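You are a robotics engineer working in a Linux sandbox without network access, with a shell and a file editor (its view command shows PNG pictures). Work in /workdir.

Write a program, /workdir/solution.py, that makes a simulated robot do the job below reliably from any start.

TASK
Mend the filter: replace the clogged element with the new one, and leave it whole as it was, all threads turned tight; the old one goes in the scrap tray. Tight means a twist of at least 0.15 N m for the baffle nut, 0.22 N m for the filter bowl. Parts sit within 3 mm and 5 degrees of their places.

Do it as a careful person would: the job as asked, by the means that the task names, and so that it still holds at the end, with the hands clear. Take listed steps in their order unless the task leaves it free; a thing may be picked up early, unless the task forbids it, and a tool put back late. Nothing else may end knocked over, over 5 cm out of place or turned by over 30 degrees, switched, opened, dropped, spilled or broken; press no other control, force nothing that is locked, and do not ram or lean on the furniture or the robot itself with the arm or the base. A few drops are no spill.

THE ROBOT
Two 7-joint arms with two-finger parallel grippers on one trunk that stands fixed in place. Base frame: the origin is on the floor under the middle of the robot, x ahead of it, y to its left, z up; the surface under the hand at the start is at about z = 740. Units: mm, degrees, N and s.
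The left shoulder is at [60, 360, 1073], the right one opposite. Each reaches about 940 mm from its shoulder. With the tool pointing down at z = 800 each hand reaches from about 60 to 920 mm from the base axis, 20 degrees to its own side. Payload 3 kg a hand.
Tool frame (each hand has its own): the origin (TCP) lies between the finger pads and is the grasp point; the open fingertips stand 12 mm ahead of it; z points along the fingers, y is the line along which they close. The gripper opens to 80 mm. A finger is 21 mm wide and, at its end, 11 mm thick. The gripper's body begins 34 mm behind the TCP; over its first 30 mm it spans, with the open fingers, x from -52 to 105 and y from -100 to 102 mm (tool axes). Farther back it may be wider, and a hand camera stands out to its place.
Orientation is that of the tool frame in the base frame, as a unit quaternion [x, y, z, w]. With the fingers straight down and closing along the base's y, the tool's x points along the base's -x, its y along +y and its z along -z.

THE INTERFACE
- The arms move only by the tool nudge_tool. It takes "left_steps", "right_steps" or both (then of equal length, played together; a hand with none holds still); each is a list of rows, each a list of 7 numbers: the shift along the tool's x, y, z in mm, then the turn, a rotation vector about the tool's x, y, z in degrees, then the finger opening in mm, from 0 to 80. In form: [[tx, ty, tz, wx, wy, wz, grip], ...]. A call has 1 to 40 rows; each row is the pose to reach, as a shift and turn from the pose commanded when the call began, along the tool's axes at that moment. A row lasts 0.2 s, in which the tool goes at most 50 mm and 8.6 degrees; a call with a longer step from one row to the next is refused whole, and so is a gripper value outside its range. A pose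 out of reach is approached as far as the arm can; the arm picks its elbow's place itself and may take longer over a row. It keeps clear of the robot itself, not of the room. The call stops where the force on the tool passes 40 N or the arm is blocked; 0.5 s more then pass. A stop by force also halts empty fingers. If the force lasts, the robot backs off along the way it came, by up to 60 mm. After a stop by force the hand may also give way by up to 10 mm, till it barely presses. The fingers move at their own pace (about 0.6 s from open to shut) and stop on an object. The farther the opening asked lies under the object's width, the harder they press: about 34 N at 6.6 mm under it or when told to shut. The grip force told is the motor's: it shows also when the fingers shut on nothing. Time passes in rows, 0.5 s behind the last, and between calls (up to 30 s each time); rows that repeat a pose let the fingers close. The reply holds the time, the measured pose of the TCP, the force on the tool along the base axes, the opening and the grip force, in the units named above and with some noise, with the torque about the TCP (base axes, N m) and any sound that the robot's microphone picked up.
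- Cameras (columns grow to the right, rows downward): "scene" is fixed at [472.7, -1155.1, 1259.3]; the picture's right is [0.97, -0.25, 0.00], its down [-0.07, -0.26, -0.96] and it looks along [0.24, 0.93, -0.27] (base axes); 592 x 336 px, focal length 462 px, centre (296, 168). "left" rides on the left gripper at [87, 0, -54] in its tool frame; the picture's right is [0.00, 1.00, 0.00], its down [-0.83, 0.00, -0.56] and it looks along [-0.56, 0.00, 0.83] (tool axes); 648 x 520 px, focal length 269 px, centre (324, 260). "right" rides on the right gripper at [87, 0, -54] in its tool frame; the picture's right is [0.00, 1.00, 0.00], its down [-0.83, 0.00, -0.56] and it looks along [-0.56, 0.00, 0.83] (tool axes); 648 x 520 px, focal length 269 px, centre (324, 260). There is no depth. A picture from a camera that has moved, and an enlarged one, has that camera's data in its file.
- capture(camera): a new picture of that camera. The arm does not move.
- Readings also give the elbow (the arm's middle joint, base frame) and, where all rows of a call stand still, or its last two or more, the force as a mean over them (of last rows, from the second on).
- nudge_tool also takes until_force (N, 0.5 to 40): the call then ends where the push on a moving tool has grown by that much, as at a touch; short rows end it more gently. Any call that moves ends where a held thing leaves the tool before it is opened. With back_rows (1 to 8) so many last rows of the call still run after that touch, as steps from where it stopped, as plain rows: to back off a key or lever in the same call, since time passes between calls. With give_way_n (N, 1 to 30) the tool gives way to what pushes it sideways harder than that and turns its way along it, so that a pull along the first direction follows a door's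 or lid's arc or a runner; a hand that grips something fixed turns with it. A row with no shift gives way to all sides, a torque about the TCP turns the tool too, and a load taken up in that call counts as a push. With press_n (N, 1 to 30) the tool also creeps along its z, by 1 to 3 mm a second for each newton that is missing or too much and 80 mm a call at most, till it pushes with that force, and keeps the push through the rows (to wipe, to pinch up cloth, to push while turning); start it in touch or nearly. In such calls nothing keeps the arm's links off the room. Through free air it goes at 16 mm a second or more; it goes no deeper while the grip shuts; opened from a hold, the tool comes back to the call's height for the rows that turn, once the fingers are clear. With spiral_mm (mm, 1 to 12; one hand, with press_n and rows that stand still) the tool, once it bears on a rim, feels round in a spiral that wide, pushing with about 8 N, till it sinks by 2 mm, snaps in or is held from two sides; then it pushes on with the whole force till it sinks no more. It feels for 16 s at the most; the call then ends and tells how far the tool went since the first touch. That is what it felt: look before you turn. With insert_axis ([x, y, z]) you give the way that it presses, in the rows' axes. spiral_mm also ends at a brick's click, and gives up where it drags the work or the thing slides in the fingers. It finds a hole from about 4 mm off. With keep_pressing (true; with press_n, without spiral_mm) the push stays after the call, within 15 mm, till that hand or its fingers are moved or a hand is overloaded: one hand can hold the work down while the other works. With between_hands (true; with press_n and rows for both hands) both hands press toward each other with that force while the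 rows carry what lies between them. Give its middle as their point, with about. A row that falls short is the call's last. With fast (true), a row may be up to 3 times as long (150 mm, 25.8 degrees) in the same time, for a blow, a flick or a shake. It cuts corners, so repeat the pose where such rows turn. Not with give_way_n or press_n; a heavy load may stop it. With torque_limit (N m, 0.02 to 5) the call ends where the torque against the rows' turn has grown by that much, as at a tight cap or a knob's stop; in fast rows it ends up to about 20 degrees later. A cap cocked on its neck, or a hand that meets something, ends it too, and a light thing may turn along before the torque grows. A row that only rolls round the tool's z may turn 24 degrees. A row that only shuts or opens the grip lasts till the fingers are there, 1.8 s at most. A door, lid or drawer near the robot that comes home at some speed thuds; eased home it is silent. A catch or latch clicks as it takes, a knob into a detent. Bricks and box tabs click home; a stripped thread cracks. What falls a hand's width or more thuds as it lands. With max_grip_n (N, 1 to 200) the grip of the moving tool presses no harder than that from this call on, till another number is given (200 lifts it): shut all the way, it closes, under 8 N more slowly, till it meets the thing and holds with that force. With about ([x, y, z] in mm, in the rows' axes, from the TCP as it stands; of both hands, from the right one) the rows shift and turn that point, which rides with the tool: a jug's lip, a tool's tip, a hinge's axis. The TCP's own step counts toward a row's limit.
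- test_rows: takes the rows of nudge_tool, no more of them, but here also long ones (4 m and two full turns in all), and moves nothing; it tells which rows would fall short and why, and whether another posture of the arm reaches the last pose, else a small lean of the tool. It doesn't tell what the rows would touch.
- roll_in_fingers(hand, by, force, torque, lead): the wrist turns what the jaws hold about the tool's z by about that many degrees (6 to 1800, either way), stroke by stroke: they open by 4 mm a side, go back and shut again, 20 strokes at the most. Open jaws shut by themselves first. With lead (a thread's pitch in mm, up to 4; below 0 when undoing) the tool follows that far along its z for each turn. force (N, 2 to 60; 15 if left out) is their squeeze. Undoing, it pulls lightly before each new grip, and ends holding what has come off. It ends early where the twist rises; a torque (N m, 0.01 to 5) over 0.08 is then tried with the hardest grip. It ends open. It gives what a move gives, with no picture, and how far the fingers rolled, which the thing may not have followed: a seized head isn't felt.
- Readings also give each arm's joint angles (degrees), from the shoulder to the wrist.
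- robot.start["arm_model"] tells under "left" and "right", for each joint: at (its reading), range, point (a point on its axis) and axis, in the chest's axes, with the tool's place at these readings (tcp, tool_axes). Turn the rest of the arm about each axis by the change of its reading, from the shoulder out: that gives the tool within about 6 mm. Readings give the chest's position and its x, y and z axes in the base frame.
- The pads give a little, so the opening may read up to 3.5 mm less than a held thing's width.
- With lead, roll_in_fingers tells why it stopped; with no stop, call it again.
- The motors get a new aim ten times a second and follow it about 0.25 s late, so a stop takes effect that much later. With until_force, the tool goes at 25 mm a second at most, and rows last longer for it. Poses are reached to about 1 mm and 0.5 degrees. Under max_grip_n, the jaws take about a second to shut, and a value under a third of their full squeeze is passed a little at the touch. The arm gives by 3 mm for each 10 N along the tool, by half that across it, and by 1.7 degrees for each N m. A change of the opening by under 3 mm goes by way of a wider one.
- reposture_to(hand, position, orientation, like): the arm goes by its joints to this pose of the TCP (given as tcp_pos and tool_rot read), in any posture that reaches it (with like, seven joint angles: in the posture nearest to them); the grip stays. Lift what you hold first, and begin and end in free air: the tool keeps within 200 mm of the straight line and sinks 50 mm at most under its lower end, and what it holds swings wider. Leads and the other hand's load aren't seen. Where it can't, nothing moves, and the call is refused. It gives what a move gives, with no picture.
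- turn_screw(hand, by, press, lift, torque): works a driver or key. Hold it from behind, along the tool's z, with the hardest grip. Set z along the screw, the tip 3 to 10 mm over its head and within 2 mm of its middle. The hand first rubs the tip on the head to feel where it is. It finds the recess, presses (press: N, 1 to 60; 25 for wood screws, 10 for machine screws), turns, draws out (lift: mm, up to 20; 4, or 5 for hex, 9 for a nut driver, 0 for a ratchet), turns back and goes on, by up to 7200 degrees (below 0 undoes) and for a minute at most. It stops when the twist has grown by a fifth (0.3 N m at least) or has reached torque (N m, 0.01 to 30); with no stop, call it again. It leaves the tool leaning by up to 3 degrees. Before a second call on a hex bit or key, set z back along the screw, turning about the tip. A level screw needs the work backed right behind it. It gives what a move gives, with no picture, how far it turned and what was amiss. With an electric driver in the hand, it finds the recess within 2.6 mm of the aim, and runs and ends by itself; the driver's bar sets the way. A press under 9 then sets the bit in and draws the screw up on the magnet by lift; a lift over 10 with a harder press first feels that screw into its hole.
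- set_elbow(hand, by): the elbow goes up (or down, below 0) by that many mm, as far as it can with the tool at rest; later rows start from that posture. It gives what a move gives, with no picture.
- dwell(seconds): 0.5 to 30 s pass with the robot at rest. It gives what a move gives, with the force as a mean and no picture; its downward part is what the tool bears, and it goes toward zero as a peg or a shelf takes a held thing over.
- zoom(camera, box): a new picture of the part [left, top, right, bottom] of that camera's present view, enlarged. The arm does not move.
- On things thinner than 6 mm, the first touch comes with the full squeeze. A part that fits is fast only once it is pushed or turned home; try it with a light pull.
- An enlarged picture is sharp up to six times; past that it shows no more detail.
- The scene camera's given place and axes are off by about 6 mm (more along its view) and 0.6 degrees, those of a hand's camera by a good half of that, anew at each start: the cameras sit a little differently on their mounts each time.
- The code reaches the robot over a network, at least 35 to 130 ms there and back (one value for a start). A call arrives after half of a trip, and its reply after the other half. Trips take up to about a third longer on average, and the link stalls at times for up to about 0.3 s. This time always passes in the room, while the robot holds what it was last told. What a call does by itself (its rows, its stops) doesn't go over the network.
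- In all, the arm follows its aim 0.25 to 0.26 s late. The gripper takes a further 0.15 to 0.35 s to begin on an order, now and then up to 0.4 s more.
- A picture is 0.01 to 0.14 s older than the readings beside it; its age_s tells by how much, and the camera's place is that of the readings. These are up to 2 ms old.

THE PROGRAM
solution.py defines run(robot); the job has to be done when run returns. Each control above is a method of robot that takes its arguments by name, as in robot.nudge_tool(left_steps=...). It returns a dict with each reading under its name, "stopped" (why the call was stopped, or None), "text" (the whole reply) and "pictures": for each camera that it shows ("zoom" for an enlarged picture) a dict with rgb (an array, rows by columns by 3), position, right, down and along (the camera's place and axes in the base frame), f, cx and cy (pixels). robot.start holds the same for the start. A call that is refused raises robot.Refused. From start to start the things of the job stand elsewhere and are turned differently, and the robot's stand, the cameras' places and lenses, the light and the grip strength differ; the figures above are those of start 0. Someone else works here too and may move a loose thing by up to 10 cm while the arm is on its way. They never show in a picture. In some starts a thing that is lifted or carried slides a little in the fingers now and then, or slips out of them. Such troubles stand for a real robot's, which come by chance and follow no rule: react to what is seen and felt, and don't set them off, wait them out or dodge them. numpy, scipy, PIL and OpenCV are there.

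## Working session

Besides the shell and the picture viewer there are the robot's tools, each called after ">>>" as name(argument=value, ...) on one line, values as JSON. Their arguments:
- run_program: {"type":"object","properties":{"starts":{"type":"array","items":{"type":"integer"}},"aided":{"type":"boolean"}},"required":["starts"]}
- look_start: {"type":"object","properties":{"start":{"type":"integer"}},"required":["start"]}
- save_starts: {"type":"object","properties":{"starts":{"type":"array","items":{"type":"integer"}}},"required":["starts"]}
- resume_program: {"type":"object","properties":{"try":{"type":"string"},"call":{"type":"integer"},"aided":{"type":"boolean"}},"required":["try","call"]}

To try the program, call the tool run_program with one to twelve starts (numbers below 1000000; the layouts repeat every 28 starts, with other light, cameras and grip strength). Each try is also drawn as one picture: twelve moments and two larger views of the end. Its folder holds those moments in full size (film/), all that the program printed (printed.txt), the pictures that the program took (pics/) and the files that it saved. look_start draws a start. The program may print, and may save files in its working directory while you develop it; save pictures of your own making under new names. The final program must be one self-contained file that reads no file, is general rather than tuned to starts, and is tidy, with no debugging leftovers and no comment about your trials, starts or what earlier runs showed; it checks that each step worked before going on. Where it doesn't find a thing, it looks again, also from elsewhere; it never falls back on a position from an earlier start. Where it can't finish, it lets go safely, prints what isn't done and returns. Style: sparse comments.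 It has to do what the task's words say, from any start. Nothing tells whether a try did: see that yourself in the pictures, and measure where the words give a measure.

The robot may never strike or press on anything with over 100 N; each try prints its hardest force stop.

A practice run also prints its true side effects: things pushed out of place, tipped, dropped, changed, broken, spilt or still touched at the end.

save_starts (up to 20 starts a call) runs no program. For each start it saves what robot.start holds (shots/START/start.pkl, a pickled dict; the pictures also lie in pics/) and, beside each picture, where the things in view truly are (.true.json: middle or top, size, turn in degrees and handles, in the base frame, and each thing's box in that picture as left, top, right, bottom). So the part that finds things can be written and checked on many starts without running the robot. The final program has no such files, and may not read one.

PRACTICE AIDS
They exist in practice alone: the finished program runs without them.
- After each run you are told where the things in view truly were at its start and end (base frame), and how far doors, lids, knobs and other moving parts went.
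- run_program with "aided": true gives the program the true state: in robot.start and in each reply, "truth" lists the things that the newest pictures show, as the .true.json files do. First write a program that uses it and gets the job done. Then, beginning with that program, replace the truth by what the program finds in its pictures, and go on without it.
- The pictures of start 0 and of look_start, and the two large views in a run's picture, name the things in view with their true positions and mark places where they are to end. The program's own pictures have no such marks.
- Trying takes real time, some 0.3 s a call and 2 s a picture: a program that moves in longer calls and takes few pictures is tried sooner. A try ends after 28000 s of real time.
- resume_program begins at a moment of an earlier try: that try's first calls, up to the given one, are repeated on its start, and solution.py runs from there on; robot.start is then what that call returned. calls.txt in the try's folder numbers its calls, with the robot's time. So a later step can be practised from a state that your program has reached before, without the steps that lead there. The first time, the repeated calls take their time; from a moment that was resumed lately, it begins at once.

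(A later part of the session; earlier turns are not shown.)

>>> run_program(starts=[7001,7002,7003,7004,7005,7006,7007,7008,7009,7010,7011,7012], aided=false)

```text
start 7001: the program ran to its end; ended at 1300 s after 598 calls; force stops 0; side effects: none; picture: runs/052_start7001/film.png
truly, at the start (base frame, mm): new element middle [701.0, -2.0, 758.0], turned -149.0 degrees; baffle nut middle [730.0, -90.0, 852.0], turned -90.0 degrees; filter bowl middle [730.0, -90.0, 847.0], turned -90.0 degrees; bowl guard middle [730.0, -90.0, 834.0], turned -90.0 degrees; clogged element middle [730.0, -90.0, 824.0], turned -90.0 degrees; flt scrap top [830.0, 100.0, 744.0], turned -90.0 degrees
truly, at the end (base frame, mm): new element middle [729.0, -90.0, 824.0], turned -102.0 degrees; baffle nut middle [730.0, -90.0, 852.0], turned -102.0 degrees; filter bowl middle [730.0, -90.0, 848.0], turned -76.0 degrees; bowl guard middle [730.0, -90.0, 834.0], turned -89.0 degrees; clogged element middle [831.0, 101.0, 762.0], turned -90.0 degrees; flt scrap top [830.0, 100.0, 744.0], turned -90.0 degrees; front cap middle [689.0, -485.0, 766.0], turned -90.0 degrees; buffer ring middle [695.0, -555.0, 766.0], turned 0.0 degrees; black barrel middle [802.0, -473.0, 809.0], turned 0.0 degrees; barrel board middle [740.0, -510.0, 752.0], turned -90.0 degrees
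Done: find the filter and the new element.
Done: take off the bowl guard.
Done: take off the filter bowl.
Done: take off the baffle nut.
Done: put the clogged element in the scrap tray.
Done: fit the new element.
The baffle nut is tightened to 0.23 N m.
Done: fit the baffle nut.
The filter bowl is tightened to 0.28 N m.
Done: fit the filter bowl.
Done: fit the bowl guard.
Done: see that the clogged element is still in the tray.

start 7002: the program ran to its end; ended at 1341 s after 646 calls; force stops 0; side effects: none; picture: runs/052_start7002/film.png
truly, at the start (base frame, mm): new element middle [794.0, -71.0, 758.0], turned 174.0 degrees; baffle nut middle [730.0, -40.0, 852.0], turned -90.0 degrees; filter bowl middle [730.0, -40.0, 847.0], turned -90.0 degrees; bowl guard middle [730.0, -40.0, 834.0], turned -90.0 degrees; clogged element middle [730.0, -40.0, 824.0], turned -90.0 degrees; flt scrap top [830.0, 150.0, 744.0], turned -90.0 degrees; front cap middle [689.0, -435.0, 766.0], turned -90.0 degrees
truly, at the end (base frame, mm): new element middle [730.0, -39.0, 824.0], turned 173.0 degrees; baffle nut middle [730.0, -40.0, 852.0], turned -116.0 degrees; filter bowl middle [730.0, -40.0, 848.0], turned -75.0 degrees; bowl guard middle [730.0, -40.0, 834.0], turned -91.0 degrees; clogged element middle [830.0, 148.0, 762.0], turned -89.0 degrees; flt scrap top [830.0, 150.0, 744.0], turned -90.0 degrees; front cap middle [689.0, -435.0, 766.0], turned -90.0 degrees; buffer ring middle [695.0, -505.0, 766.0], turned 0.0 degrees; black barrel middle [802.0, -423.0, 809.0], turned 0.0 degrees; barrel board middle [740.0, -460.0, 752.0], turned -90.0 degrees
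Done: find the filter and the new element.
Done: take off the bowl guard.
Done: take off the filter bowl.
Done: take off the baffle nut.
Done: put the clogged element in the scrap tray.
Done: fit the new element.
The baffle nut is tightened to 0.20 N m.
Done: fit the baffle nut.
The filter bowl is tightened to 0.31 N m.
Done: fit the filter bowl.
Done: fit the bowl guard.
Done: see that the clogged element is still in the tray.

start 7003: the program ran to its end; ended at 1325 s after 574 calls; force stops 0; side effects: none; picture: runs/052_start7003/film.png
truly, at the start (base frame, mm): new element middle [888.0, -249.0, 758.0], turned 47.0 degrees; baffle nut middle [730.0, -40.0, 852.0], turned -90.0 degrees; filter bowl middle [730.0, -40.0, 847.0], turned -90.0 degrees; bowl guard middle [730.0, -40.0, 834.0], turned -90.0 degrees; clogged element middle [730.0, -40.0, 824.0], turned -90.0 degrees; flt scrap top [830.0, 150.0, 744.0], turned -90.0 degrees; front cap middle [689.0, -435.0, 766.0], turned -90.0 degrees; spares block middle [820.0, -220.0, 751.0], turned -90.0 degrees; black barrel middle [802.0, -423.0, 809.0], turned 0.0 degrees; scrap tray middle [830.0, 150.0, 755.0], turned -90.0 degrees; barrel board middle [740.0, -460.0, 752.0], turned -90.0 degrees; buffer ring middle [695.0, -505.0, 766.0], turned 0.0 degrees
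truly, at the end (base frame, mm): new element middle [730.0, -40.0, 824.0], turned 46.0 degrees; baffle nut middle [730.0, -40.0, 852.0], turned -115.0 degrees; filter bowl middle [730.0, -40.0, 848.0], turned -58.0 degrees; bowl guard middle [730.0, -40.0, 834.0], turned -90.0 degrees; clogged element middle [830.0, 150.0, 762.0], turned -90.0 degrees; flt scrap top [830.0, 150.0, 744.0], turned -90.0 degrees; front cap middle [689.0, -435.0, 766.0], turned -90.0 degrees; buffer ring middle [695.0, -505.0, 766.0], turned 0.0 degrees; black barrel middle [802.0, -423.0, 809.0], turned 0.0 degrees; barrel board middle [740.0, -460.0, 752.0], turned -90.0 degrees
Done: find the filter and the new element.
Trouble on the way to take off the bowl guard: the bowl guard slipped from the fingers.
Done: take off the bowl guard.
Done: take off the filter bowl.
Done: take off the baffle nut.
Done: put the clogged element in the scrap tray.
Done: fit the new element.
The baffle nut is tightened to 0.22 N m.
Done: fit the baffle nut.
The filter bowl is tightened to 0.35 N m.
Done: fit the filter bowl.
Done: fit the bowl guard.
Done: see that the clogged element is still in the tray.

start 7004: the program ran to its end; ended at 1252 s after 570 calls; force stops 0; side effects: none; picture: runs/052_start7004/film.png
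truly, at the start (base frame, mm): new element middle [796.0, -113.0, 758.0], turned -145.0 degrees; baffle nut middle [730.0, -90.0, 852.0], turned -90.0 degrees; filter bowl middle [730.0, -90.0, 847.0], turned -90.0 degrees; bowl guard middle [730.0, -90.0, 834.0], turned -90.0 degrees; clogged element middle [730.0, -90.0, 824.0], turned -90.0 degrees; flt scrap top [830.0, 100.0, 744.0], turned -90.0 degrees; front cap middle [689.0, -485.0, 766.0], turned -90.0 degrees
truly, at the end (base frame, mm): new element middle [730.0, -89.0, 824.0], turned -145.0 degrees; baffle nut middle [730.0, -90.0, 852.0], turned -114.0 degrees; filter bowl middle [730.0, -90.0, 847.0], turned -76.0 degrees; bowl guard middle [730.0, -90.0, 834.0], turned -89.0 degrees; clogged element middle [830.0, 99.0, 762.0], turned -91.0 degrees; flt scrap top [830.0, 100.0, 744.0], turned -90.0 degrees; front cap middle [689.0, -485.0, 766.0], turned -90.0 degrees; buffer ring middle [695.0, -555.0, 766.0], turned 0.0 degrees; black barrel middle [802.0, -473.0, 809.0], turned 0.0 degrees; barrel board middle [740.0, -510.0, 752.0], turned -90.0 degrees
Done: find the filter and the new element.
Done: take off the bowl guard.
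Done: take off the filter bowl.
Done: take off the baffle nut.
Done: put the clogged element in the scrap tray.
Done: fit the new element.
The baffle nut is tightened to 0.24 N m.
Done: fit the baffle nut.
The filter bowl is tightened to 0.31 N m.
Done: fit the filter bowl.
Done: fit the bowl guard.
Done: see that the clogged element is still in the tray.

start 7005: the program ran to its end; ended at 1340 s after 594 calls; force stops 0; side effects: none; picture: runs/052_start7005/film.png
truly, at the start (base frame, mm): new element middle [840.0, -326.0, 758.0], turned -15.0 degrees; baffle nut middle [730.0, -90.0, 852.0], turned -90.0 degrees; filter bowl middle [730.0, -90.0, 847.0], turned -90.0 degrees; bowl guard middle [730.0, -90.0, 834.0], turned -90.0 degrees; clogged element middle [730.0, -90.0, 824.0], turned -90.0 degrees; flt scrap top [830.0, 100.0, 744.0], turned -90.0 degrees; front cap middle [689.0, -485.0, 766.0], turned -90.0 degrees; black barrel middle [802.0, -473.0, 809.0], turned 0.0 degrees; buffer ring middle [695.0, -555.0, 766.0], turned 0.0 degrees; scrap tray middle [830.0, 100.0, 755.0], turned -90.0 degrees; barrel board middle [740.0, -510.0, 752.0], turned -90.0 degrees; piston rod middle [802.0, -552.0, 843.0], turned 0.0 degrees
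truly, at the end (base frame, mm): new element middle [730.0, -91.0, 824.0], turned -15.0 degrees; baffle nut middle [730.0, -90.0, 852.0], turned -114.0 degrees; filter bowl middle [730.0, -90.0, 847.0], turned -60.0 degrees; bowl guard middle [730.0, -90.0, 834.0], turned -90.0 degrees; clogged element middle [835.0, 100.0, 762.0], turned -90.0 degrees; flt scrap top [830.0, 100.0, 744.0], turned -90.0 degrees; front cap middle [689.0, -485.0, 766.0], turned -90.0 degrees; buffer ring middle [695.0, -555.0, 766.0], turned 0.0 degrees; black barrel middle [802.0, -473.0, 809.0], turned 0.0 degrees; barrel board middle [740.0, -510.0, 752.0], turned -90.0 degrees
Done: find the filter and the new element.
Done: take off the bowl guard.
Done: take off the filter bowl.
Done: take off the baffle nut.
Done: put the clogged element in the scrap tray.
Done: fit the new element.
The baffle nut is tightened to 0.26 N m.
Done: fit the baffle nut.
The filter bowl is tightened to 0.51 N m.
Done: fit the filter bowl.
Done: fit the bowl guard.
Done: see that the clogged element is still in the tray.

start 7006: the program ran to its end; ended at 1373 s after 665 calls; force stops 0; side effects: none; picture: runs/052_start7006/film.png
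truly, at the start (base frame, mm): new element middle [666.0, -64.0, 758.0], turned -132.0 degrees; baffle nut middle [730.0, -90.0, 852.0], turned -90.0 degrees; filter bowl middle [730.0, -90.0, 847.0], turned -90.0 degrees; bowl guard middle [730.0, -90.0, 834.0], turned -90.0 degrees; clogged element middle [730.0, -90.0, 824.0], turned -90.0 degrees; flt scrap top [830.0, 100.0, 744.0], turned -90.0 degrees; scrap tray middle [830.0, 100.0, 755.0], turned -90.0 degrees; spares block middle [820.0, -270.0, 751.0], turned -90.0 degrees
truly, at the end (base frame, mm): new element middle [730.0, -91.0, 824.0], turned -127.0 degrees; baffle nut middle [730.0, -90.0, 852.0], turned -115.0 degrees; filter bowl middle [730.0, -90.0, 847.0], turned -77.0 degrees; bowl guard middle [730.0, -90.0, 834.0], turned -89.0 degrees; clogged element middle [829.0, 97.0, 762.0], turned -89.0 degrees; flt scrap top [830.0, 100.0, 744.0], turned -90.0 degrees; front cap middle [689.0, -485.0, 766.0], turned -90.0 degrees; buffer ring middle [695.0, -555.0, 766.0], turned 0.0 degrees; black barrel middle [802.0, -473.0, 809.0], turned 0.0 degrees; barrel board middle [740.0, -510.0, 752.0], turned -90.0 degrees
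Done: find the filter and the new element.
Done: take off the bowl guard.
Done: take off the filter bowl.
Done: take off the baffle nut.
Done: put the clogged element in the scrap tray.
Done: fit the new element.
The baffle nut is tightened to 0.20 N m.
Done: fit the baffle nut.
The filter bowl is tightened to 0.30 N m.
Done: fit the filter bowl.
Done: fit the bowl guard.
Done: see that the clogged element is still in the tray.

start 7007: the program ran to its end; ended at 1276 s after 577 calls; force stops 0; side effects: none; picture: runs/052_start7007/film.png
truly, at the start (base frame, mm): new element middle [907.0, -214.0, 758.0], turned -90.0 degrees; baffle nut middle [730.0, 10.0, 852.0], turned -90.0 degrees; filter bowl middle [730.0, 10.0, 847.0], turned -90.0 degrees; bowl guard middle [730.0, 10.0, 834.0], turned -90.0 degrees; clogged element middle [730.0, 10.0, 824.0], turned -90.0 degrees; flt scrap top [830.0, 200.0, 744.0], turned -90.0 degrees; front cap middle [689.0, -385.0, 766.0], turned -90.0 degrees; scrap tray middle [830.0, 200.0, 755.0], turned -90.0 degrees; black barrel middle [802.0, -373.0, 809.0], turned 0.0 degrees; buffer ring middle [695.0, -455.0, 766.0], turned 0.0 degrees; barrel board middle [740.0, -410.0, 752.0], turned -90.0 degrees
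truly, at the end (base frame, mm): new element middle [730.0, 11.0, 824.0], turned -121.0 degrees; baffle nut middle [730.0, 10.0, 852.0], turned -108.0 degrees; filter bowl middle [730.0, 10.0, 848.0], turned -74.0 degrees; bowl guard middle [730.0, 10.0, 834.0], turned -91.0 degrees; clogged element middle [834.0, 200.0, 762.0], turned -87.0 degrees; flt scrap top [830.0, 200.0, 744.0], turned -90.0 degrees; front cap middle [689.0, -385.0, 766.0], turned -90.0 degrees; buffer ring middle [695.0, -455.0, 766.0], turned 0.0 degrees; black barrel middle [802.0, -373.0, 809.0], turned 0.0 degrees; barrel board middle [740.0, -410.0, 752.0], turned -90.0 degrees; rear cap middle [693.0, -580.0, 837.0], turned -90.0 degrees; piston rod middle [802.0, -452.0, 843.0], turned 0.0 degrees
Done: find the filter and the new element.
Done: take off the bowl guard.
Done: take off the filter bowl.
Done: take off the baffle nut.
Done: put the clogged element in the scrap tray.
Done: fit the new element.
The baffle nut is tightened to 0.22 N m.
Done: fit the baffle nut.
The filter bowl is tightened to 0.32 N m.
Done: fit the filter bowl.
Done: fit the bowl guard.
Done: see that the clogged element is still in the tray.

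start 7008: the program ran to its end; ended at 1195 s after 458 calls; force stops 0; side effects: none; picture: runs/052_start7008/film.png
truly, at the start (base frame, mm): new element middle [727.0, -239.0, 758.0], turned -151.0 degrees; baffle nut middle [730.0, -40.0, 852.0], turned -90.0 degrees; filter bowl middle [730.0, -40.0, 847.0], turned -90.0 degrees; bowl guard middle [730.0, -40.0, 834.0], turned -90.0 degrees; clogged element middle [730.0, -40.0, 824.0], turned -90.0 degrees; flt scrap top [830.0, 150.0, 744.0], turned -90.0 degrees; front cap middle [689.0, -435.0, 766.0], turned -90.0 degrees; black barrel middle [802.0, -423.0, 809.0], turned 0.0 degrees; buffer ring middle [695.0, -505.0, 766.0], turned 0.0 degrees; barrel board middle [740.0, -460.0, 752.0], turned -90.0 degrees; scrap tray middle [830.0, 150.0, 755.0], turned -90.0 degrees; piston rod middle [802.0, -502.0, 843.0], turned 0.0 degrees; spares block middle [820.0, -220.0, 751.0], turned -90.0 degrees
truly, at the end (base frame, mm): new element middle [731.0, -40.0, 824.0], turned -156.0 degrees; baffle nut middle [730.0, -40.0, 852.0], turned -79.0 degrees; filter bowl middle [730.0, -40.0, 848.0], turned -77.0 degrees; bowl guard middle [730.0, -40.0, 834.0], turned -91.0 degrees; clogged element middle [830.0, 150.0, 762.0], turned -89.0 degrees; flt scrap top [830.0, 150.0, 744.0], turned -90.0 degrees; front cap middle [689.0, -435.0, 766.0], turned -90.0 degrees; buffer ring middle [695.0, -505.0, 766.0], turned 0.0 degrees; black barrel middle [802.0, -423.0, 809.0], turned 0.0 degrees; barrel board middle [740.0, -460.0, 752.0], turned -90.0 degrees
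Done: find the filter and the new element.
Done: take off the bowl guard.
Done: take off the filter bowl.
Done: take off the baffle nut.
Done: put the clogged element in the scrap tray.
Done: fit the new element.
The baffle nut is tightened to 0.21 N m.
Done: fit the baffle nut.
The filter bowl is tightened to 0.32 N m.
Done: fit the filter bowl.
Done: fit the bowl guard.
Done: see that the clogged element is still in the tray.

start 7009: the program ran to its end; ended at 1212 s after 502 calls; force stops 0; side effects: none; picture: runs/052_start7009/film.png
truly, at the start (base frame, mm): new element middle [741.0, -171.0, 758.0], turned 120.0 degrees; baffle nut middle [730.0, -90.0, 852.0], turned -90.0 degrees; filter bowl middle [730.0, -90.0, 847.0], turned -90.0 degrees; bowl guard middle [730.0, -90.0, 834.0], turned -90.0 degrees; clogged element middle [730.0, -90.0, 824.0], turned -90.0 degrees; flt scrap top [830.0, 100.0, 744.0], turned -90.0 degrees; scrap tray middle [830.0, 100.0, 755.0], turned -90.0 degrees
truly, at the end (base frame, mm): new element middle [731.0, -90.0, 824.0], turned 119.0 degrees; baffle nut middle [730.0, -90.0, 852.0], turned -110.0 degrees; filter bowl middle [730.0, -90.0, 848.0], turned -105.0 degrees; bowl guard middle [730.0, -90.0, 834.0], turned -90.0 degrees; clogged element middle [832.0, 101.0, 762.0], turned -88.0 degrees; flt scrap top [830.0, 100.0, 744.0], turned -90.0 degrees; front cap middle [689.0, -485.0, 766.0], turned -90.0 degrees; buffer ring middle [695.0, -555.0, 766.0], turned 0.0 degrees; black barrel middle [802.0, -473.0, 809.0], turned 0.0 degrees; barrel board middle [740.0, -510.0, 752.0], turned -90.0 degrees
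Done: find the filter and the new element.
Done: take off the bowl guard.
Done: take off the filter bowl.
Done: take off the baffle nut.
Done: put the clogged element in the scrap tray.
Done: fit the new element.
The baffle nut is tightened to 0.23 N m.
Done: fit the baffle nut.
The filter bowl is tightened to 0.31 N m.
Done: fit the filter bowl.
Done: fit the bowl guard.
Done: see that the clogged element is still in the tray.

start 7010: the program ran to its end; ended at 1342 s after 591 calls; force stops 0; side effects: none; picture: runs/052_start7010/film.png
truly, at the start (base frame, mm): new element middle [810.0, -181.0, 772.0], turned 45.0 degrees; baffle nut middle [730.0, -90.0, 852.0], turned -90.0 degrees; filter bowl middle [730.0, -90.0, 847.0], turned -90.0 degrees; bowl guard middle [730.0, -90.0, 834.0], turned -90.0 degrees; clogged element middle [730.0, -90.0, 824.0], turned -90.0 degrees; flt scrap top [830.0, 100.0, 744.0], turned -90.0 degrees; front cap middle [689.0, -485.0, 766.0], turned -90.0 degrees; scrap tray middle [830.0, 100.0, 755.0], turned -90.0 degrees; black barrel middle [802.0, -473.0, 809.0], turned 0.0 degrees; buffer ring middle [695.0, -555.0, 766.0], turned 0.0 degrees; barrel board middle [740.0, -510.0, 752.0], turned -90.0 degrees
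truly, at the end (base frame, mm): new element middle [730.0, -91.0, 824.0], turned 44.0 degrees; baffle nut middle [730.0, -90.0, 852.0], turned -158.0 degrees; filter bowl middle [730.0, -90.0, 848.0], turned -75.0 degrees; bowl guard middle [730.0, -90.0, 834.0], turned -88.0 degrees; clogged element middle [831.0, 100.0, 762.0], turned -89.0 degrees; flt scrap top [830.0, 100.0, 744.0], turned -90.0 degrees; front cap middle [689.0, -485.0, 766.0], turned -90.0 degrees; buffer ring middle [695.0, -555.0, 766.0], turned 0.0 degrees; black barrel middle [802.0, -473.0, 809.0], turned 0.0 degrees; barrel board middle [740.0, -510.0, 752.0], turned -90.0 degrees
Done: find the filter and the new element.
Done: take off the bowl guard.
Done: take off the filter bowl.
Done: take off the baffle nut.
Done: put the clogged element in the scrap tray.
Done: fit the new element.
The baffle nut is tightened to 0.24 N m.
Done: fit the baffle nut.
The filter bowl is tightened to 0.27 N m.
Done: fit the filter bowl.
Done: fit the bowl guard.
Done: see that the clogged element is still in the tray.

start 7011: the program ran to its end; ended at 1414 s after 673 calls; force stops 0; side effects: none; picture: runs/052_start7011/film.png
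truly, at the start (base frame, mm): new element middle [834.0, -88.0, 758.0], turned 153.0 degrees; baffle nut middle [730.0, 10.0, 852.0], turned -90.0 degrees; filter bowl middle [730.0, 10.0, 847.0], turned -90.0 degrees; bowl guard middle [730.0, 10.0, 834.0], turned -90.0 degrees; clogged element middle [730.0, 10.0, 824.0], turned -90.0 degrees; flt scrap top [830.0, 200.0, 744.0], turned -90.0 degrees; black barrel middle [802.0, -373.0, 809.0], turned 0.0 degrees; spares block middle [820.0, -170.0, 751.0], turned -90.0 degrees; front cap middle [689.0, -385.0, 766.0], turned -90.0 degrees; barrel board middle [740.0, -410.0, 752.0], turned -90.0 degrees; piston rod middle [802.0, -452.0, 843.0], turned 0.0 degrees; buffer ring middle [695.0, -455.0, 766.0], turned 0.0 degrees; scrap tray middle [830.0, 200.0, 755.0], turned -90.0 degrees
truly, at the end (base frame, mm): new element middle [731.0, 10.0, 824.0], turned 152.0 degrees; baffle nut middle [730.0, 10.0, 852.0], turned -113.0 degrees; filter bowl middle [730.0, 10.0, 848.0], turned -105.0 degrees; bowl guard middle [730.0, 10.0, 834.0], turned -28.0 degrees; clogged element middle [835.0, 198.0, 762.0], turned -83.0 degrees; flt scrap top [830.0, 200.0, 744.0], turned -90.0 degrees; front cap middle [689.0, -385.0, 766.0], turned -90.0 degrees; buffer ring middle [695.0, -455.0, 766.0], turned 0.0 degrees; black barrel middle [802.0, -373.0, 809.0], turned 0.0 degrees; barrel board middle [740.0, -410.0, 752.0], turned -90.0 degrees; rear cap middle [693.0, -580.0, 837.0], turned -90.0 degrees; piston rod middle [802.0, -452.0, 843.0], turned 0.0 degrees
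Done: find the filter and the new element.
Done: take off the bowl guard.
Done: take off the filter bowl.
Done: take off the baffle nut.
Done: put the clogged element in the scrap tray.
Done: fit the new element.
The baffle nut is tightened to 0.22 N m.
Done: fit the baffle nut.
The filter bowl is tightened to 0.31 N m.
Done: fit the filter bowl.
Trouble on the way to fit the bowl guard: the bowl guard slipped from the fingers.
Done: fit the bowl guard.
Done: see that the clogged element is still in the tray.

start 7012: the program ran to its end; ended at 1289 s after 520 calls; force stops 0; side effects: none; picture: runs/052_start7012/film.png
truly, at the start (base frame, mm): new element middle [730.0, -169.0, 758.0], turned 75.0 degrees; baffle nut middle [730.0, 10.0, 852.0], turned -90.0 degrees; filter bowl middle [730.0, 10.0, 847.0], turned -90.0 degrees; bowl guard middle [730.0, 10.0, 834.0], turned -90.0 degrees; clogged element middle [730.0, 10.0, 824.0], turned -90.0 degrees; flt scrap top [830.0, 200.0, 744.0], turned -90.0 degrees; black barrel middle [802.0, -373.0, 809.0], turned 0.0 degrees; front cap middle [689.0, -385.0, 766.0], turned -90.0 degrees; spares block middle [820.0, -170.0, 751.0], turned -90.0 degrees; piston rod middle [802.0, -452.0, 843.0], turned 0.0 degrees; barrel board middle [740.0, -410.0, 752.0], turned -90.0 degrees; buffer ring middle [695.0, -455.0, 766.0], turned 0.0 degrees; scrap tray middle [830.0, 200.0, 755.0], turned -90.0 degrees
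truly, at the end (base frame, mm): new element middle [730.0, 9.0, 824.0], turned 72.0 degrees; baffle nut middle [730.0, 10.0, 852.0], turned -99.0 degrees; filter bowl middle [730.0, 10.0, 848.0], turned -104.0 degrees; bowl guard middle [730.0, 10.0, 834.0], turned -89.0 degrees; clogged element middle [832.0, 201.0, 762.0], turned -88.0 degrees; flt scrap top [830.0, 200.0, 744.0], turned -90.0 degrees; front cap middle [689.0, -385.0, 766.0], turned -90.0 degrees; buffer ring middle [695.0, -455.0, 766.0], turned 0.0 degrees; black barrel middle [802.0, -373.0, 809.0], turned 0.0 degrees; barrel board middle [740.0, -410.0, 752.0], turned -90.0 degrees; rear cap middle [693.0, -580.0, 837.0], turned -90.0 degrees; piston rod middle [802.0, -452.0, 843.0], turned 0.0 degrees
Done: find the filter and the new element.
Done: take off the bowl guard.
Done: take off the filter bowl.
Done: take off the baffle nut.
Done: put the clogged element in the scrap tray.
Done: fit the new element.
The baffle nut is tightened to 0.24 N m.
Done: fit the baffle nut.
The filter bowl is tightened to 0.30 N m.
Done: fit the filter bowl.
Done: fit the bowl guard.
Done: see that the clogged element is still in the tray.
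```

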